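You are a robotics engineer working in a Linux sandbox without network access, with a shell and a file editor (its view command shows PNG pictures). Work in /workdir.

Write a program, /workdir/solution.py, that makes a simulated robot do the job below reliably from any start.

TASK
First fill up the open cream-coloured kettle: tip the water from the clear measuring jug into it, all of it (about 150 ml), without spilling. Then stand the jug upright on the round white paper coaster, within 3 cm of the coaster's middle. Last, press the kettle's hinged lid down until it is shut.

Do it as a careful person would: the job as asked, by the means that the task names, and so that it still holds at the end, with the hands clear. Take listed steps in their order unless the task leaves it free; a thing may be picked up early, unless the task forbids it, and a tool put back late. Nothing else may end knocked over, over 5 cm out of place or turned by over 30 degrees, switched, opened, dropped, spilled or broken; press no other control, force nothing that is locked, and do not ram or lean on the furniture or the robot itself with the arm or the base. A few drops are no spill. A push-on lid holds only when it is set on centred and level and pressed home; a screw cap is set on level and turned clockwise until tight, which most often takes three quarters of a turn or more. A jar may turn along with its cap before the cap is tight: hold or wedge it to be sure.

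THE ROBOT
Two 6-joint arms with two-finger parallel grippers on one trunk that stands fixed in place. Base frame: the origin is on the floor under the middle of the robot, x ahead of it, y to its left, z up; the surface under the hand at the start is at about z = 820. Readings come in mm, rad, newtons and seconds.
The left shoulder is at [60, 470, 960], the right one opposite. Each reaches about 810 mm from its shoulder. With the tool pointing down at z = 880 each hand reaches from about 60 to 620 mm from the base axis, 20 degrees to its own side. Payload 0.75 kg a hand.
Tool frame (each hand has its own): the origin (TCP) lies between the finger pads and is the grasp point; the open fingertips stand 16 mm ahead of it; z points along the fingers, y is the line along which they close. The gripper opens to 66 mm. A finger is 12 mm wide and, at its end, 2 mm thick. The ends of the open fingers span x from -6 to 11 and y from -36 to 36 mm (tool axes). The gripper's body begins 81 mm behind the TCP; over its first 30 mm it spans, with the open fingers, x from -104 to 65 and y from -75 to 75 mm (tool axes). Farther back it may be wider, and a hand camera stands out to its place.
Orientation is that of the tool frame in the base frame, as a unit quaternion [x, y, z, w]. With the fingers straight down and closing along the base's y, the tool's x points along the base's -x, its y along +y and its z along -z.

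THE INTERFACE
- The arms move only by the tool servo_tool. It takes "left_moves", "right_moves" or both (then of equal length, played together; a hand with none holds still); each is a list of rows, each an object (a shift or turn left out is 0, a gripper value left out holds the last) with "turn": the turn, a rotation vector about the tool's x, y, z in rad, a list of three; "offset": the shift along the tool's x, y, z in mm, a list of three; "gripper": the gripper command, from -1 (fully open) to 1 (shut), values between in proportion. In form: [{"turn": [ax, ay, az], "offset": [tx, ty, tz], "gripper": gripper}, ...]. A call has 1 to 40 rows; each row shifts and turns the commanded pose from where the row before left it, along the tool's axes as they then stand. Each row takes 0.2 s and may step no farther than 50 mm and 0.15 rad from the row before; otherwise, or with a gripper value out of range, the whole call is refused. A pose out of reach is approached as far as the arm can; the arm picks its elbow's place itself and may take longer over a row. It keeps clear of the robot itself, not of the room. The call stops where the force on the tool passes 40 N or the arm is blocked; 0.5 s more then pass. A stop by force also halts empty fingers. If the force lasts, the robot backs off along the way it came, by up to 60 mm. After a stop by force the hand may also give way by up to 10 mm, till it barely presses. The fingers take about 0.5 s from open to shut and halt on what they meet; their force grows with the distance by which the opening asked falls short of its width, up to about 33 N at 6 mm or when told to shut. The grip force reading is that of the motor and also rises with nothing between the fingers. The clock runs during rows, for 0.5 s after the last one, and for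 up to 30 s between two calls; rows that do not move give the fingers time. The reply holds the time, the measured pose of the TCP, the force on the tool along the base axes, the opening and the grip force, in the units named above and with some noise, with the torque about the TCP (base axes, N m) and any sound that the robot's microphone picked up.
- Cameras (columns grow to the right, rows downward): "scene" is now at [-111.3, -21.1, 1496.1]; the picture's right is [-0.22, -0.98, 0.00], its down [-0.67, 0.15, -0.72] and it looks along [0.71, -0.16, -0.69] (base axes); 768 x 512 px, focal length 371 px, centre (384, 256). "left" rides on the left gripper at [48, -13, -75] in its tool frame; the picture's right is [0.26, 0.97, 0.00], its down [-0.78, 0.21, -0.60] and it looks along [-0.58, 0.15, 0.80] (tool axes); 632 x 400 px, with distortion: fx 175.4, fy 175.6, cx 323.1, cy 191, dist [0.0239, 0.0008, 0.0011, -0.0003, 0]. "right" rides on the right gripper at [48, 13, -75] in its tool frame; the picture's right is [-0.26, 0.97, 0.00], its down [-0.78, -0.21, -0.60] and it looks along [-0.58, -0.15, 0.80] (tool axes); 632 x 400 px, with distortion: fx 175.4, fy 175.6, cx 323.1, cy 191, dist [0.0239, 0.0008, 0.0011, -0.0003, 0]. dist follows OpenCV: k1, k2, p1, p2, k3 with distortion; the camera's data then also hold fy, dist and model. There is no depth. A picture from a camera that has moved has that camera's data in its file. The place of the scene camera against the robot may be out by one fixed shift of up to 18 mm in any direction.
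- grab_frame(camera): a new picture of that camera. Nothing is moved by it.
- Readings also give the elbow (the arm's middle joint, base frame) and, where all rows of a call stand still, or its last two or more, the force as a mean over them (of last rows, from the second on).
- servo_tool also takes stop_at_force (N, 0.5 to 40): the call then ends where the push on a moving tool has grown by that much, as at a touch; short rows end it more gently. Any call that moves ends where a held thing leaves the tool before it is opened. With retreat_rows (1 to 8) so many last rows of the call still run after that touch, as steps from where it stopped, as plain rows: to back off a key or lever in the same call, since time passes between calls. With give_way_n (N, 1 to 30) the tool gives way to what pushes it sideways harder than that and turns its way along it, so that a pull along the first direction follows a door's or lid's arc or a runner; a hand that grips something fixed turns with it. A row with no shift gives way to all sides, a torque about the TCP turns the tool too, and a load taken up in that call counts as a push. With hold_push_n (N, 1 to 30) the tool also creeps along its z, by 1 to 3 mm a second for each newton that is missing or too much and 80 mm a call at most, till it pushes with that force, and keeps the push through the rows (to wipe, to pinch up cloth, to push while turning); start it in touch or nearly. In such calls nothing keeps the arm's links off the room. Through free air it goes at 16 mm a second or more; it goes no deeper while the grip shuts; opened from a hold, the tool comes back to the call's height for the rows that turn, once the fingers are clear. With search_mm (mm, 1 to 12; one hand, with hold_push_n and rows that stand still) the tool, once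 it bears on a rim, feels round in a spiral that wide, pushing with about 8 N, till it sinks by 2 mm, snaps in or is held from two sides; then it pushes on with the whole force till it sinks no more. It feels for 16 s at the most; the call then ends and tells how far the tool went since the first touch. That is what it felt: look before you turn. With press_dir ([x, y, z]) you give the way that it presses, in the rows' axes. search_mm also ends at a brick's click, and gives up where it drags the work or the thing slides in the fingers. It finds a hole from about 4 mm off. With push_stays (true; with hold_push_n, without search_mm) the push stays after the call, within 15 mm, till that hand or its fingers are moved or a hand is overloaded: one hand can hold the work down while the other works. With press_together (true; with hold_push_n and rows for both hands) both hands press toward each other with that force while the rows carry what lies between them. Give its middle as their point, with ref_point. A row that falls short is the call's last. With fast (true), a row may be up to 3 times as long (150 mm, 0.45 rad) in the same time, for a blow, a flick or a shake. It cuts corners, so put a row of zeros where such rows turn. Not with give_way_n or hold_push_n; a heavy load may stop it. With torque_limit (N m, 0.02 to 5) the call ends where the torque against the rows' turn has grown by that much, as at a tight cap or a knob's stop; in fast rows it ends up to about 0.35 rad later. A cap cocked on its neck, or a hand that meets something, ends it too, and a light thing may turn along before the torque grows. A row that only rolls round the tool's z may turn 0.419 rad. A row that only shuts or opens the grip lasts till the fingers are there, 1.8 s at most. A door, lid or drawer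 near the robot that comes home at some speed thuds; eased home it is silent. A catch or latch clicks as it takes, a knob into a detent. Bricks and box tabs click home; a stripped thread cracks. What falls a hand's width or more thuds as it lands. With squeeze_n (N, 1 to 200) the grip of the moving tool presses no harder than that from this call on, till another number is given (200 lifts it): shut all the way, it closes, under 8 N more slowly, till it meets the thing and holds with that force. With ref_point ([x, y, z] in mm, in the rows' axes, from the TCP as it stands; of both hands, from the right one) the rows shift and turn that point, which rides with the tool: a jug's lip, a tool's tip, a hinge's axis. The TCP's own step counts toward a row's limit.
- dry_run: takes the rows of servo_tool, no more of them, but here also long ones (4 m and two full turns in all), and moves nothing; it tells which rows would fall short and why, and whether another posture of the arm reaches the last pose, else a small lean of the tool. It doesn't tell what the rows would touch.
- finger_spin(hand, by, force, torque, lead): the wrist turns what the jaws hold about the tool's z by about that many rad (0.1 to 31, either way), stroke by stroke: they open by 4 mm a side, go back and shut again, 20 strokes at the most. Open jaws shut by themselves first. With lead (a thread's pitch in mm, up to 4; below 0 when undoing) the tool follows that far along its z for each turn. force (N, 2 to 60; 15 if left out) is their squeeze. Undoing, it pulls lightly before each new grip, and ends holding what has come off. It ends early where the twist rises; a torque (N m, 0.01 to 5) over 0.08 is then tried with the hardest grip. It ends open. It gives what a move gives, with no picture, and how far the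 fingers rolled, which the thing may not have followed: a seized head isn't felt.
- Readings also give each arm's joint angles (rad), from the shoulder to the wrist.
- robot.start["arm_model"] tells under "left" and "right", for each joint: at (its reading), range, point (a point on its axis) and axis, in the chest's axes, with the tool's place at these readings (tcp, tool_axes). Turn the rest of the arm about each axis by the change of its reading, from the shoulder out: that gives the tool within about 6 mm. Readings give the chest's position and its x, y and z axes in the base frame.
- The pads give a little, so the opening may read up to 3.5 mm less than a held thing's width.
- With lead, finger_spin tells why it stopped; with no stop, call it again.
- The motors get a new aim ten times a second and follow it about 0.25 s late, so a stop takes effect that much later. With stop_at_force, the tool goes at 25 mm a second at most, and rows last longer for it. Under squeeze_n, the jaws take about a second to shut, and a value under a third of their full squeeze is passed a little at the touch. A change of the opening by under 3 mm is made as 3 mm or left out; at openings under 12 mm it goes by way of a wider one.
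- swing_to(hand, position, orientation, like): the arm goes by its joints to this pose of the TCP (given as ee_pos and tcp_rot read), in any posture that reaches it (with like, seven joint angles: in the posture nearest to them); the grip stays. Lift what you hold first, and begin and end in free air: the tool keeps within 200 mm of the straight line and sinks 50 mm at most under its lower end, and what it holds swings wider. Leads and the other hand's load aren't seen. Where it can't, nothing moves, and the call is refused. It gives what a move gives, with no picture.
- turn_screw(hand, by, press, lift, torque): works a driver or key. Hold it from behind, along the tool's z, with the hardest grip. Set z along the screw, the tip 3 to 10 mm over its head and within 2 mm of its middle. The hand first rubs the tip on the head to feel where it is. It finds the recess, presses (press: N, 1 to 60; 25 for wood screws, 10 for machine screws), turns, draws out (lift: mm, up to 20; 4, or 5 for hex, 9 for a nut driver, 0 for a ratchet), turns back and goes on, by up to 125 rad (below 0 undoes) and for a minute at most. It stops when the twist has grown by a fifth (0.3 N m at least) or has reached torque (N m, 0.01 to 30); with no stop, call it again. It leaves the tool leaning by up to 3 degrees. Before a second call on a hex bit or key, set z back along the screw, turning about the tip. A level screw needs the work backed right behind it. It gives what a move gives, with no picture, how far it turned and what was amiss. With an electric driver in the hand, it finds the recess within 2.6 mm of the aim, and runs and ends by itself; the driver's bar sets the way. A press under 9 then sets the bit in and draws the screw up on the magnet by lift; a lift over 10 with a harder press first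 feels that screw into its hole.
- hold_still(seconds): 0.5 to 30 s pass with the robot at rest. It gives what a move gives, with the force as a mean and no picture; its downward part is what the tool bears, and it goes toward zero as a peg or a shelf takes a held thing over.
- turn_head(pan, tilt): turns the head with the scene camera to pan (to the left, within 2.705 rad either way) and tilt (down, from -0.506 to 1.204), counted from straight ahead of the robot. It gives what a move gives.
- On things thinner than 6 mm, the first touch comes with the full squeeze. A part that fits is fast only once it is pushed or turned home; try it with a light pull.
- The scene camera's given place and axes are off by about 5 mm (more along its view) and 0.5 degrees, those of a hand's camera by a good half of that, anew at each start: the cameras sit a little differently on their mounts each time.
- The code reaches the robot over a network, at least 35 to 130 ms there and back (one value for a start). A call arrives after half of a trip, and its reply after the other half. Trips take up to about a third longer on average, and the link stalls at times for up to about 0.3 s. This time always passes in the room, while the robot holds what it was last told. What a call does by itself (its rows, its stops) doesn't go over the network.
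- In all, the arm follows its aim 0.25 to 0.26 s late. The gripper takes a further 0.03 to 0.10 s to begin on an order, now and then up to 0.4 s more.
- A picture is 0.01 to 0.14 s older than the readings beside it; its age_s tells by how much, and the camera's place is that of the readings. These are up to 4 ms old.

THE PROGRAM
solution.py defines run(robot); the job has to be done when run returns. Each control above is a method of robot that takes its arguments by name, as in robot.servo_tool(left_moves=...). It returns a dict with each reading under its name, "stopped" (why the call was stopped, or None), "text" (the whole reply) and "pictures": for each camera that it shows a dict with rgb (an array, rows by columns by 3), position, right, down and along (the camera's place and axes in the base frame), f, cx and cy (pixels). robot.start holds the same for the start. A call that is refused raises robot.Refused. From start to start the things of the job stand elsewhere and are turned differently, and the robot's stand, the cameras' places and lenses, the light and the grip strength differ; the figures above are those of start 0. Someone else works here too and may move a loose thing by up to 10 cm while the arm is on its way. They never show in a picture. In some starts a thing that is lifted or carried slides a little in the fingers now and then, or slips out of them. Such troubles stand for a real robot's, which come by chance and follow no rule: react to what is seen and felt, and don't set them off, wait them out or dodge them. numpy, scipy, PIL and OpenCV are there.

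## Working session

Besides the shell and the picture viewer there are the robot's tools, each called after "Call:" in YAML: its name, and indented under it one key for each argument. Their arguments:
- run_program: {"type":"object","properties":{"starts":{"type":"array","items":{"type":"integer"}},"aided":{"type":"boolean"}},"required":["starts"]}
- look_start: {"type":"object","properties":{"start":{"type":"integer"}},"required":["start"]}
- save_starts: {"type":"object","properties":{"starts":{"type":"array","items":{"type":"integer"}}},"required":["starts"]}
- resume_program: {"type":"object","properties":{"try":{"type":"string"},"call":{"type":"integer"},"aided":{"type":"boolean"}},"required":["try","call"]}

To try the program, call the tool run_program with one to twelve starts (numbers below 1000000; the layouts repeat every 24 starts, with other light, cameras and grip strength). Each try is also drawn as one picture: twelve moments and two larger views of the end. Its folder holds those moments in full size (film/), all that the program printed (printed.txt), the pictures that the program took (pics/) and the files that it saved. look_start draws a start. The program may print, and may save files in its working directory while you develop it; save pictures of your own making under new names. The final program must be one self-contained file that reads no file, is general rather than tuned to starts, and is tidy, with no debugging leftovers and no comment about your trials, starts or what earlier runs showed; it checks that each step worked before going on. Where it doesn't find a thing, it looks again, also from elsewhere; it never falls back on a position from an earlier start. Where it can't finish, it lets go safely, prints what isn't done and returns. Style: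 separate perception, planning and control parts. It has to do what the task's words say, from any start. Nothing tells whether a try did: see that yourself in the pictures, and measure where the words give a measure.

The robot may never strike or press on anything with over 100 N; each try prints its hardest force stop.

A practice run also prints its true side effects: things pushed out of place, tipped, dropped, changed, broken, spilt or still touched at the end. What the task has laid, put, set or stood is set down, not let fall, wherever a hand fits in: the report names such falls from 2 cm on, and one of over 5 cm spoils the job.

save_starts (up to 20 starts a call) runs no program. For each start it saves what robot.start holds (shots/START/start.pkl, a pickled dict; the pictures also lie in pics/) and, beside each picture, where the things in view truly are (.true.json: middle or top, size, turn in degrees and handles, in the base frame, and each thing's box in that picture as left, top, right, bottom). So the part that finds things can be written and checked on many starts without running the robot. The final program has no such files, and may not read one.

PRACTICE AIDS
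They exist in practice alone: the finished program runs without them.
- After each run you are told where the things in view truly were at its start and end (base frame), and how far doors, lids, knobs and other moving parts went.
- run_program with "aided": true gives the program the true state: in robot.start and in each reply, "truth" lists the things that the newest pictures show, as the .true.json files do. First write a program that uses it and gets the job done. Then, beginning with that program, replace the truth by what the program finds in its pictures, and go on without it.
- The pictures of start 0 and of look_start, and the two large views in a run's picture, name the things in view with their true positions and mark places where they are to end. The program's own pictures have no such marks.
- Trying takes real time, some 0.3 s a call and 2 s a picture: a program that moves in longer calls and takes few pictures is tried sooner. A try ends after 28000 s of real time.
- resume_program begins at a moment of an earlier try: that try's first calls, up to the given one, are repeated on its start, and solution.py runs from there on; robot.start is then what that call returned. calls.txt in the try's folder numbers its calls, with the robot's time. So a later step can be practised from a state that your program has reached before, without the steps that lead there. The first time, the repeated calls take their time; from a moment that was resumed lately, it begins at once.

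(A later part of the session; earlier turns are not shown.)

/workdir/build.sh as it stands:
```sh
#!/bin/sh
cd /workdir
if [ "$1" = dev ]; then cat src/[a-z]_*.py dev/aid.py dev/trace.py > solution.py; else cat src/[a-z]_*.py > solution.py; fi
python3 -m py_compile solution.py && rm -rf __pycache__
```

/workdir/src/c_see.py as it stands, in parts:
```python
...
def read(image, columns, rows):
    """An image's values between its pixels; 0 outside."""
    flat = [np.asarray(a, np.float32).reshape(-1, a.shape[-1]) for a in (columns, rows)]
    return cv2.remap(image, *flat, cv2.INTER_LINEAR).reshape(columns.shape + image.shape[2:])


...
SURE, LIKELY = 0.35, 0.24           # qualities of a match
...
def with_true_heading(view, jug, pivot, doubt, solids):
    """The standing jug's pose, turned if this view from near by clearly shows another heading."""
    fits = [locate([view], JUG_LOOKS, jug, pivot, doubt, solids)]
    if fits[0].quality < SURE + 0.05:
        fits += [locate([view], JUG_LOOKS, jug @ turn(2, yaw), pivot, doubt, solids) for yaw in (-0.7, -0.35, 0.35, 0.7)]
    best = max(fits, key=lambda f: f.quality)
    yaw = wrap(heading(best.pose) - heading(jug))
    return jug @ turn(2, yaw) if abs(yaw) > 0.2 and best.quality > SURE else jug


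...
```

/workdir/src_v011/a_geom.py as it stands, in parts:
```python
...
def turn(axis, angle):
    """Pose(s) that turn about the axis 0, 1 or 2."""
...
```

```bash
cd /workdir && cat src/f_job.py; cat dev/trace.py dev/aid.py
```

```text
# ======================================================================================
# The job
# ======================================================================================

WIDE_OPEN = 66.0
# Doubts about a pose, in mm and rad: of the empty hand after a long and a short move, and so of the held jug.
FAR_DOUBT, NEAR_DOUBT = (13.0, 0.06), (4.0, 0.02)
CARRIED_DOUBT, NUDGED_DOUBT = (10.0, 0.075), (6.0, 0.03)
POUR_STAGES = np.array([45, 57, 68, 78, 90, 103]) * DEG
EMPTY_TIP = 97 * DEG
ON_COASTER = (18.0, 21.0, 24.0, 27.0)       # how near the middle is near enough, the more often it has been corrected
# The fingers' gap widens toward the palm, so their opening tells how deep the handle lies in them.
SNUG_OPENING = (5.0, 8.7)
ATTEMPTS = 8


def grip_opening(grip):
    return 30.0 if grip.on_handle else 46.0


class Job:
    def __init__(self, robot):
        self.rig, self.world = Rig(robot), World()
        self.holder = self.grip = None          # the hand that holds the jug, and how
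        self.at_jug = None                      # the hand whose fingers are round the jug's handle or rim
        self.calibrated, self.corrections = False, 0
        self.fields = {hand: field_of(hand_view(robot.start["pictures"][hand], self.rig.tool(hand), WIDE_OPEN),
                                      self.rig.tool(hand)) for hand in HANDS}

    # ---- looking

    def held_jug(self):
        return None if self.holder is None else self.rig.tool(self.holder) @ inverse(self.grip.pose)

    def scene_view(self):
        view = View(self.rig.picture("scene"))
        view.pose[:3, 3] += self.world.camera_offset
        for hand in HANDS:
            middles, radii = arm_balls(hand, self.rig.tool(hand))
            view.hide_balls(middles, radii + 10)
        return view

    def hand_view(self, hand):
        view = hand_view(self.rig.picture(hand), self.rig.reading(hand), self.rig.width(hand))
        view.pose = self.rig.tool(hand) @ inverse(self.rig.reading(hand)) @ view.pose
        return view

    def glance(self):
        """Look with the scene camera. Returns the view, and whether something has been moved."""
        view = self.scene_view()
        changed = self.world.update(view, self.held_jug())
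        if not self.world.all_in_view:
            raise Trouble("the jug or the kettle is out of sight")
        return view, changed

    def glance_at_kettle(self, planned_for):
        view, _ = self.glance()
        if moved(planned_for, self.world.kettle):
            raise Trouble("the kettle has been moved")
        return view

    def survey(self):
        """Find jug and kettle, turning the head where they do not show. Returns the view."""
        pan, tilt = self.rig.robot.start["head pan, tilt"]
        for aside in (None, 0.35, -0.35, 0.0):
            if aside is not None:
                self.rig.turn_head(pan + aside, tilt)
            view = self.scene_view()
            self.world.update(view, self.held_jug())
            if self.world.all_in_view:
                if self.holder is None:
                    self.world.chart_counter(view)
                return view
        raise Trouble("the upright jug or the kettle was not found")

    def look_for_coaster(self, scene_eye):
        """Where the scene camera does not show the coaster, look behind the jug and the kettle with the hands' cameras."""
        world = self.world
        for hand, looks, thing in (("left", JUG_LOOKS, world.jug), ("right", kettle_looks(world.opening), world.kettle)):
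            if world.coaster is None:
                vantage = plan_vantage_behind(self.space(hand), self.rig.tool(hand), self.fields[hand], thing, scene_eye)
                if vantage is not None:
                    self.travel(hand, vantage, WIDE_OPEN)
                    world.update_coaster(self.take_bearings(hand, looks, thing, FAR_DOUBT), world.jug)
                    self.go_home(hand)
        if world.coaster is None:
            raise Trouble("the coaster was not found")

    def take_bearings(self, hand, looks, pose, doubt, solids=(), view=None):
        """Correct the hand's pose by how its camera shows a thing whose pose is known. Returns the corrected view."""
        view, tool = view or self.hand_view(hand), self.rig.tool(hand)
        seen = locate([view], looks, pose, place(tool), doubt, solids)
        if seen.quality < LIKELY:
            raise Trouble(f"the {hand} hand's camera does not show what it should")
        correction = pose @ inverse(seen.pose)
        self.rig.believe(hand, correction @ tool)
        view.pose = correction @ view.pose
        return view

    def check_grip(self):
        """Make sure that the jug is still in the hand, and see how it lies there."""
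        hand = self.holder
        tool = self.rig.tool(hand)
        seen = locate([self.hand_view(hand)], JUG_LOOKS, self.held_jug(), place(tool), (5.0, 0.05), self.world.kettle_solid())
        if self.rig.width(hand) < 0.5 and seen.quality < SURE:
            raise Slipped("the jug is not in the hand")
        if seen.quality > LIKELY:
            self.grip = self.grip._replace(pose=inverse(seen.pose) @ tool)

    def watch_held_jug(self, views, doubt):
        """Correct the holding hand's pose by how other cameras show the jug. Returns whether they do."""
        jug = self.held_jug()
        seen = locate(views, JUG_LOOKS, jug, place(jug @ shift(JUG.height / 2 * UP)), doubt, self.world.kettle_solid())
        if seen.quality > LIKELY:
            self.rig.believe(self.holder, seen.pose @ self.grip.pose)
        return seen.quality > LIKELY

    def watch_pour(self, observer, kettle, doubt):
        """See where the jug is against the kettle: with the scene camera, and with the observing hand's if there is one."""
        rig, world = self.rig, self.world
        views = [self.glance_at_kettle(kettle)]
        if observer is not None:
            view = self.hand_view(observer)
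            middles, radii = arm_balls(self.holder, rig.tool(self.holder))
            nearer = norm(middles - place(view.pose)) < norm(place(self.held_jug()) - place(view.pose)) + 30
            view.hide_balls(middles[nearer], radii[nearer] + 5)
            views.append(self.take_bearings(observer, kettle_looks(world.opening), world.kettle, doubt, view=view))
        if not self.watch_held_jug(views, doubt):
            raise Trouble("the jug does not show over the kettle")

    # ---- moving the empty hand

    def space(self, hand):
        jug = self.world.jug if self.holder is None else self.held_jug()
        jugs = [] if jug is None or hand == self.holder else [jug]
        return Space(hand, self.world, jugs, [self.rig.tool(other(hand))])

    def travel(self, hand, goal, opening, least_room=0.0):
        if self.rig.miss(hand, goal) < 25:
            return
        path, room = self.space(hand).free_path(self.rig.tool(hand), goal)
        if room < least_room:
            raise Trouble(f"there is no free way for the {hand} hand")
        self.rig.follow(hand, path, 180, 0.6, False, opening)

    def go_home(self, hand):
        if norm(place(self.rig.tool(hand)) - place(self.rig.home[hand])) > 40:
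            self.travel(hand, self.rig.home[hand], WIDE_OPEN, -np.inf)

    def withdraw(self):
        """Open the fingers that are at the jug, draw them back, and clear the view."""
        hand, rig = self.at_jug, self.rig
        if hand is not None:
            rig.set_fingers(hand, grip_opening(self.grip))
            rig.follow(hand, shift(8 * UP) @ rig.tool(hand) @ shift([0, 0, -APPROACH]), 60, 0.3)
            self.at_jug = None
        for hand in HANDS:
            self.go_home(hand)

    def post_observer(self, hand, jugs, scene_eye):
        """Bring the free hand to where it sees the jug in these poses. Returns the hand, or None if there is no such place."""
        space = Space(hand, self.world, [self.held_jug(), *jugs[[0, -1]]],
                      [jug @ self.grip.pose for jug in (self.held_jug(), *jugs[[0, -1]])])
        vantage = plan_pour_vantage(space, self.rig.tool(hand), self.fields[hand], jugs[1], scene_eye)
        if vantage is None:
            return None
        self.travel(hand, vantage, WIDE_OPEN)
        return hand

    # ---- handling the jug

    def reach_for_jug(self, plan):
        """Bring a hand before the jug, planning anew whenever a look changes what is known. Returns the Move."""
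        rig, world = self.rig, self.world
        move = plan(world)
        for _ in range(5):
            if move is None:
                raise Trouble("no way to handle the jug was found")
            hand, grip, _ = move
            self.go_home(other(hand))
            self.travel(hand, plan_stand_off(self.space(hand), world.jug, grip), grip_opening(grip))
            if self.glance()[1]:
                move = plan(world)
                continue
            view = self.hand_view(hand)
            jug = with_true_heading(view, world.jug, place(rig.tool(hand)), FAR_DOUBT, world.kettle_solid())
            if jug is not world.jug:
                world.jug = jug
                move = plan(world)
                continue
            self.take_bearings(hand, JUG_LOOKS, jug, FAR_DOUBT, world.kettle_solid(), view)
            if not self.calibrated:
                # The scene camera's place is less certain than the hand's, so most of their difference is put down to it.
                by = -0.65 * rig.error[hand][:3] * [1, 1, 0]
                world.correct_camera(by)
                rig.believe(hand, shift(by) @ rig.tool(hand))
                self.calibrated, move = True, plan(world)
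            if move is not None and move.hand == hand and move.grip is grip:
                return move
        raise Trouble("the things do not stay where they are")

    def steer_in(self, hand, goal):
        """Lead the open fingers round the handle or rim, by the hand's camera."""
        rig, world = self.rig, self.world

        def off_after_move_to(pose, speed):
            rig.follow(hand, pose, speed, 0.3, opening=grip_opening(self.grip))
            self.take_bearings(hand, JUG_LOOKS, world.jug, NEAR_DOUBT, world.kettle_solid())
            return np.abs(place(inverse(goal) @ rig.tool(hand)))

        for back in (75, 52, 48, 45, 42):
            aside = off_after_move_to(goal @ shift([0, 0, -back]), 60)[:2]
            if back < 60 and np.all(aside < [4.5, 3]):
                break
        if aside.max() > 8:
            raise Trouble("the fingers do not line up with the jug")
        for _ in range(3):
            if np.all(off_after_move_to(goal, 45) < [7, 5, 4]):
                break

    def take(self, hand, grip):
        """From before the jug: go in, grip, and lift."""
        rig, world = self.rig, self.world
        self.at_jug, self.grip = hand, grip
        self.steer_in(hand, world.jug @ grip.pose)
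        rig.set_fingers(hand, 0)
        for _ in range(2):
            if grip.on_handle and not SNUG_OPENING[0] < rig.width(hand) < SNUG_OPENING[1]:
                better = rig.tool(hand) @ shift([0, 0, 5 if rig.width(hand) > SNUG_OPENING[0] else -5])
                rig.set_fingers(hand, grip_opening(grip))
                rig.follow(hand, better, 45, 0.3)
                rig.set_fingers(hand, 0)
        if not 1 < rig.width(hand) < 13:
            raise Trouble("the fingers have missed their hold on the jug")
        self.holder, self.grip = hand, grip._replace(pose=inverse(world.jug) @ rig.tool(hand))
        world.jug = None
        self.check_grip()
        rig.reach(hand, shift(LIFT * UP) @ rig.tool(hand), 10)
        self.check_grip()

    def carry(self, path):
        self.rig.follow(self.holder, path, 130, 0.45, False)
        self.check_grip()

    def touch_down(self):
        """Lower the jug until the counter bears it."""
        hand, rig = self.holder, self.rig
        rig.follow(hand, shift(-(place(self.held_jug())[2] - COUNTER - 6) * UP) @ rig.tool(hand), 35, 0.3)
        for _ in range(9):
            if rig.step_down(hand, 6) < 3 and rig.lag(hand)[2] < -3:
                return
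        raise Trouble("the jug does not come to rest")

    def put(self, target):
        """Stand the held jug at the target. Returns without doing so if something is moved meanwhile."""
        hand, rig = self.holder, self.rig
        above = shift((LIFT + 15) * UP) @ target
        if rig.miss(hand, above @ self.grip.pose) > 25:
            path, room = self.space(hand).carry_path(self.grip.pose, self.held_jug(), above)
            if room < -0.1:
                raise Trouble("there is no free way for the jug")
            self.carry(path)
        view = self.scene_view()
        if self.world.update(view, self.held_jug()):
            return
        self.watch_held_jug([view], CARRIED_DOUBT)
        rig.reach(hand, shift(32 * UP) @ target @ self.grip.pose, 6, 2)
        self.watch_held_jug([self.scene_view()], NUDGED_DOUBT)
        rig.reach(hand, shift(24 * UP) @ target @ self.grip.pose, 10, 1)
        self.touch_down()
        jug = self.held_jug()
        self.holder, self.world.jug = None, standing(*place(jug)[:2], heading(jug), COUNTER)
        self.withdraw()

    def put_aside(self):
        target = plan_hand_over(self.space(self.holder), self.grip, self.held_jug())
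        if target is None:
            raise Trouble("there is no place to stand the jug")
        self.put(target)

    def pour(self, pour):
        """Tip the jug in stages, keeping its lip over the kettle's mouth. Returns whether it was tipped far enough."""
        hand, rig, kettle = self.holder, self.rig, self.world.kettle

        def jug_at(tips):
            return pour_poses(self.world.kettle, pour.azimuth, pour.lip, np.asarray(tips))

        path, _ = way_to_pour(self.space(hand), self.grip, self.held_jug(), pour)
        last_stretch = norm(place(path) - place(path[-1])) < 60
        self.carry(path[:max(last_stretch.argmax(), 1)])
        scene_eye = place(self.glance_at_kettle(kettle).pose)
        observer = self.post_observer(other(hand), jug_at(POUR_STAGES), scene_eye)
        self.watch_pour(observer, kettle, FAR_DOUBT)
        rig.follow(hand, np.concatenate([path[last_stretch][:-1], jug_at([POUR_START]) @ self.grip.pose]), 70, 0.3)
        try:
            for tip, next_tip in zip(POUR_STAGES, POUR_STAGES[1:]):
                self.check_grip()
                self.watch_pour(observer, kettle, NUDGED_DOUBT)
                rig.follow(hand, jug_at(np.linspace(tip, next_tip, 4)[1:]) @ self.grip.pose, 40, 0.1)
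            rig.wait(2)
            self.watch_pour(observer, kettle, NUDGED_DOUBT)
            return jug_angles(self.held_jug())[1] > EMPTY_TIP
        finally:
            tips = np.linspace(jug_angles(self.held_jug())[1], POUR_START, 10)[1:]
            rig.follow(hand, jug_at(tips) @ self.grip.pose, 80, 0.4)
            self.go_home(other(hand))

    def press_lid(self, hand, poses):
        """Swing the lid down and press on it. Returns whether its catch clicked or it was pressed hard."""
        rig, clicks = self.rig, self.rig.clicks
        rig.follow(hand, poses[1:-1], 45, 0.3)
        self.world.opening = 0.0
        rig.follow(hand, shift(5 * UP) @ poses[-1], 35, 0.3)
        try:
            for _ in range(12):
                if rig.clicks == clicks:
                    rig.step_down(hand, 5)
        except Trouble:
            return True
        return rig.clicks > clicks or rig.lag(hand)[2] < -30

    # ---- the steps; each returns whether it is done, and is repeated until it is

    def fill_kettle(self):
        self.survey()
        if self.holder is None:
            move = self.reach_for_jug(plan_pour)
            self.take(move.hand, move.grip)
            if move.target is not None:
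                self.put(move.target)
                return False
            self.glance()
        pour = choose_pour(self.space(self.holder), self.grip, self.held_jug())
        if pour is None:
            self.put_aside()
            return False
        return self.pour(pour)

    def stand_jug_on_coaster(self):
        world, view = self.world, self.survey()
        if self.holder is not None:
            target = None if world.coaster is None else plan_onto_coaster(self.space(self.holder), self.grip, self.held_jug())
            if target is None:
                self.put_aside()
            else:
                self.put(target)
            return False
        self.look_for_coaster(place(view.pose))
        off = norm(place(world.jug) - place(world.coaster))
        if off < ON_COASTER[min(self.corrections, len(ON_COASTER) - 1)]:
            return True
        self.corrections += off < COASTER_RADIUS
        move = self.reach_for_jug(plan_to_coaster)
        self.take(move.hand, move.grip)
        self.put(move.target)
        return False

    def shut_lid(self):
        rig, world = self.rig, self.world
        world.opening = LID_OPEN
        raised_before = lid_raised(self.survey(), world.kettle)
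        kettle, choice = world.kettle, plan_lid(world, {hand: rig.tool(hand) for hand in HANDS})
        if choice is None:
            raise Trouble("no hand reaches the lid")
        hand, poses = choice
        vantage = plan_lid_vantage(self.space(hand), rig.tool(hand), self.fields[hand], poses[0])
        if vantage is not None:
            self.travel(hand, vantage, WIDE_OPEN)
            self.glance_at_kettle(kettle)
            self.take_bearings(hand, kettle_looks(world.opening), kettle, FAR_DOUBT)
        self.travel(hand, shift(LID_HOVER * UP) @ poses[0], 0)
        self.glance_at_kettle(kettle)
        rig.reach(hand, poses[0], 8)
        pressed_home = self.press_lid(hand, poses)
        rig.follow(hand, shift(80 * UP) @ poses[-1], 60, 0.3, False)
        self.go_home(hand)
        return pressed_home and lid_raised(self.survey(), world.kettle) < max(0.75 * raised_before, SURE)

    # ---- coping with trouble

    def attempt(self, step):
        """Try a step once. After trouble, get the hands clear, but for one that still holds the jug."""
        try:
            return step()
        except Trouble as why:
            print("Trouble:", why)
            if isinstance(why, Slipped):
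                self.holder = None
            if step != self.clear_hands:
                self.attempt(self.clear_hands)
            return False

    def clear_hands(self):
        if self.holder is not None:
            self.go_home(other(self.holder))
        elif self.world.kettle is not None:
            self.withdraw()

    def give_up(self):
        """Stand the jug down if it is still held, and take the hands away."""
        for _ in range(ATTEMPTS):
            if self.holder is not None:
                self.attempt(self.put_aside)
        self.attempt(self.clear_hands)


def run(robot):
    job = Job(robot)
    steps = [("fill the kettle", job.fill_kettle), ("stand the jug on the coaster", job.stand_jug_on_coaster),
             ("shut the lid", job.shut_lid), ("see that the jug is still on the coaster", job.stand_jug_on_coaster)]
    for index, (name, step) in enumerate(steps):
        if not any(job.attempt(step) for _ in range(ATTEMPTS)):
            job.give_up()
            print("Not done:", "; ".join(name for name, _ in steps[index:]))
            return
        print("Done:", name)


# ---- development tracing (not part of the final program)
_run=run; _S={}
import builtins
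def print(*a):
    if 'out' not in _S: _S['out']=open('trace.txt','w')
    builtins.print(*a,file=_S['out'],flush=True)
    if not str(a[0]).startswith((' ','[')): builtins.print(*a)
_vi=View.__init__
def _vinit(self,picture):
    _vi(self,picture)
    self.src=next(((i,c) for i in range(len(_S['spy'].log)-1,-1,-1) for c,p in (_S['spy'].log[i][3].get('pictures') or {}).items() if p is picture),None)
View.__init__=_vinit
def _pv(v): return (v.src,v.pose.copy(),np.packbits(v.clear))
def _d6(v): return rr(np.asarray(v)*[1,1,1,57.3,57.3,57.3],1)
def _wrap(cls,name,before=None,after=None):
    f=getattr(cls,name)
    def g(self,*a,**k):
        if before: before(self,*a,**k)
        r=f(self,*a,**k)
        if after: after(self,r,*a,**k)
        return r
    setattr(cls,name,g)
def _n(): return len(_S['spy'].log)-1
def _pose(P): return None if P is None else rr(np.r_[place(P)[:2],heading(P)/DEG])
for _m in ('fill_kettle','stand_jug_on_coaster','shut_lid','reach_for_jug','take','put','touch_down','steer_in','post_observer','press_lid','clear_hands','give_up','look_for_coaster','pour','put_aside','carry','travel','withdraw'):
    def _b(self,*a,_m=_m,**k):
        ex=''
        if _m!='travel': _S['spy'].tag=_m
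        if _m=='take': ex=a[0]+' g%s'%[i for i,g in enumerate(HANDLE_GRIPS+RIM_GRIPS) if g is a[1]]
        if _m=='put': ex=_pose(a[0])
        if _m=='pour': ex=(rr(wrap(a[0].azimuth-heading(self.world.kettle))/DEG),rr(a[0].lip),rr(a[0].margin))
        if _m=='travel':
            if self.rig.miss(a[0],a[1])<25: return
            ex=(a[0],rr(place(a[1])),rr(a[1][:3,2],2))
        print(f'[{_n()} t{self.rig.state["clock"]}] {_m}',ex)
    if hasattr(Job,_m): _wrap(Job,_m,_b)
def _af(self,r,hand,path,*a,**k):
    goal=np.reshape(path,(-1,4,4))[-1]
    print(f'      {_n()} follow {hand} err',_d6(gap_between(goal,self.tool(hand))),'lag',rr(self.lag(hand)[:3]),'F',rr(self.state[hand+'_contact_force']),'w',self.width(hand))
_wrap(Rig,'follow',None,_af)
def _ap(self,r,hand,aims,*a,**k):
    if len(aims)<=4 and _S['spy'].tag in('touch_down','press_lid','withdraw','steer_in','take'): print(f'      {_n()} play {hand} z {place(self.tool(hand))[2]:.1f} lag',rr(self.lag(hand)[:3]),'F',rr(self.state[hand+'_contact_force']),'w',self.width(hand))
_wrap(Rig,'play',None,_ap)
_locate=locate
def locate(views,looks,pose,pivot,doubt,solids=()):
    f=_locate(views,looks,pose,pivot,doubt,solids); p=inverse(pose)@shift(pivot)
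    w=_S['job'].world
    _S.setdefault('fits',[]).append(dict(n=_n(),tag=_S['spy'].tag,views=[_pv(v) for v in views],what='jug' if looks is JUG_LOOKS else 'kettle',pose=pose,pivot=pivot,doubt=doubt,solids=len(solids),kettle=w.kettle,opening=w.opening,found=f.pose,q=f.quality))
    print(f'      {_n()} locate {"jug" if looks is JUG_LOOKS else "kettle"} x{len(views)} q{f.quality:.2f}',_d6(gap_between(pose@p,f.pose@p)))
    return f
_lr=lid_raised
def lid_raised(v,k):
    q=_lr(v,k); print('      lid_raised %.2f'%q); return q
def _truth(self,*a,**k):
    spy=_S['spy']; j=spy.truth('measuring jug')
    if j is None or self.holder is None: return
    Jb=self.held_jug(); Jt=true_jug(j,Jb); Kt=true_kettle(spy.truth('kettle')); K=self.world.kettle
    if spy.tag in('pour','carry','travel') and lean(Jb)>0.5:
        lb,lt=(apply(inverse(k)@J,JUG_LIP[None])[0] for k,J in((K,Jb),(Kt,Jt)))
        print('        TRUE lip',rr(lt),'believed',rr(lb),'tip',rr(lean(Jt)/DEG),rr(lean(Jb)/DEG))
    else: print('        TRUE jug-belief',_d6(gap_between(Jb,Jt)),'z',rr(place(Jt)[2]-820,1),'tilt',rr(lean(Jt)/DEG))
_wrap(Job,'watch_held_jug',None,_truth)
def _cg(self,r):
    print('        grip',_d6(untwist(self.grip.pose)*[1,1,1,0,0,0])[:3],'w',self.rig.width(self.holder)); _truth(self)
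_wrap(Job,'check_grip',None,_cg)
def _up(self,r,*a,**k):
    spy=_S['spy']; out=''
    if spy.truth('kettle'):
        c=spy.truth('right coaster'); out=('TRUE',_pose(true_kettle(spy.truth('kettle'))),_pose(true_jug(spy.truth('measuring jug'))),c and rr(c['top'][:2]))
    print(f'    {_n()} world K',_pose(self.kettle),'J',_pose(self.jug),'C',_pose(self.coaster),'CHANGED' if r else '',*out)
def _bu(self,view,held_jug=None,*a,**k):
    _S.setdefault('fits',[]).append(dict(n=_n(),tag=_S['spy'].tag,what='world',views=[_pv(view)],held=held_jug,state=dict(self.__dict__)))
_wrap(World,'update',_bu,_up)
_wrap(Job,'__init__',lambda self,*a:_S.update(job=self))
def run(robot):
    _S['spy']=spy=Spy(robot)
    try: _run(spy)
    finally:
        spy.save(); pickle.dump(_S.get('fits'),open('fits.pkl','wb'))
import pickle
class Spy:
    """Records every call, for offline work."""
    def __init__(s,robot):
        s.r=robot; s.start=robot.start; s.Refused=robot.Refused; s.log=[('start','',{},robot.start)]; s.tag=''
    def __getattr__(s,n):
        def f(**k):
            d=getattr(s.r,n)(**k); s.log.append((n,s.tag,k,d))
            if 'clock' in d:
                extra=[l for l in d['text'].split('\n') if not l.startswith(('left_','right_','chest','head','clock','left joints','right joints'))]
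                if extra or d['stopped']: print('     NOTE',len(s.log)-1,d['stopped'],extra)
            return d
        return f
    def truth(s,name,fresh=False):
        for n,t,k,d in s.log[::-1]:
            for x in (d.get('truth') or []):
                if x['name']==name: return x
            if fresh and d.get('truth'): return None
    def save(s): pickle.dump(s.log,open('log.pkl','wb'))
def true_kettle(k): return standing(*k['centre'][:2],k['yaw']*DEG+np.pi,820)@shift([31.5,0,0])
def true_jug(j,guess=None):
    c,h=np.array(j['centre']),np.array(j['handles'][0])
    if guess is None: return standing(c[0],c[1],j['yaw']*DEG+np.pi,c[2]-72.5)@shift([11.5,0,0])
    from scipy.optimize import least_squares
    def P(v): return nudged(guess,np.r_[0,0,0,v])
    def f(v):
        R=P(v)[:3,:3]
        yaw=np.arctan2(-R[1,0],-R[0,0])
        return np.r_[R@[-80,0,7.5]-(h-c),(np.arccos(R[2,2])/DEG-j['tilt'])*1.5,wrap(yaw-j['yaw']*DEG)/DEG*np.hypot(R[0,0],R[1,0])*1.5,v*3]
    J=P(least_squares(f,np.zeros(3)).x); J[:3,3]=c-J[:3,:3]@[-11.5,0,72.5]; return J
def rr(v,n=0): return np.round(np.asarray(v,float),n).tolist()
```

```bash
cd /workdir && python3 - <<'E'
p='src/c_see.py'; s=open(p).read()
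s=s.replace("""    return jug @ turn(2, yaw) if abs(yaw) > 0.2 and best.quality > SURE else jug
""","""    clearly = best.quality > min(SURE, max(LIKELY, fits[0].quality) + 0.06)
    return jug @ turn(2, yaw) if abs(yaw) > 0.2 and clearly else jug
""")
open(p,'w').write(s)
E
./build.sh dev
```

```text
(no output)
```

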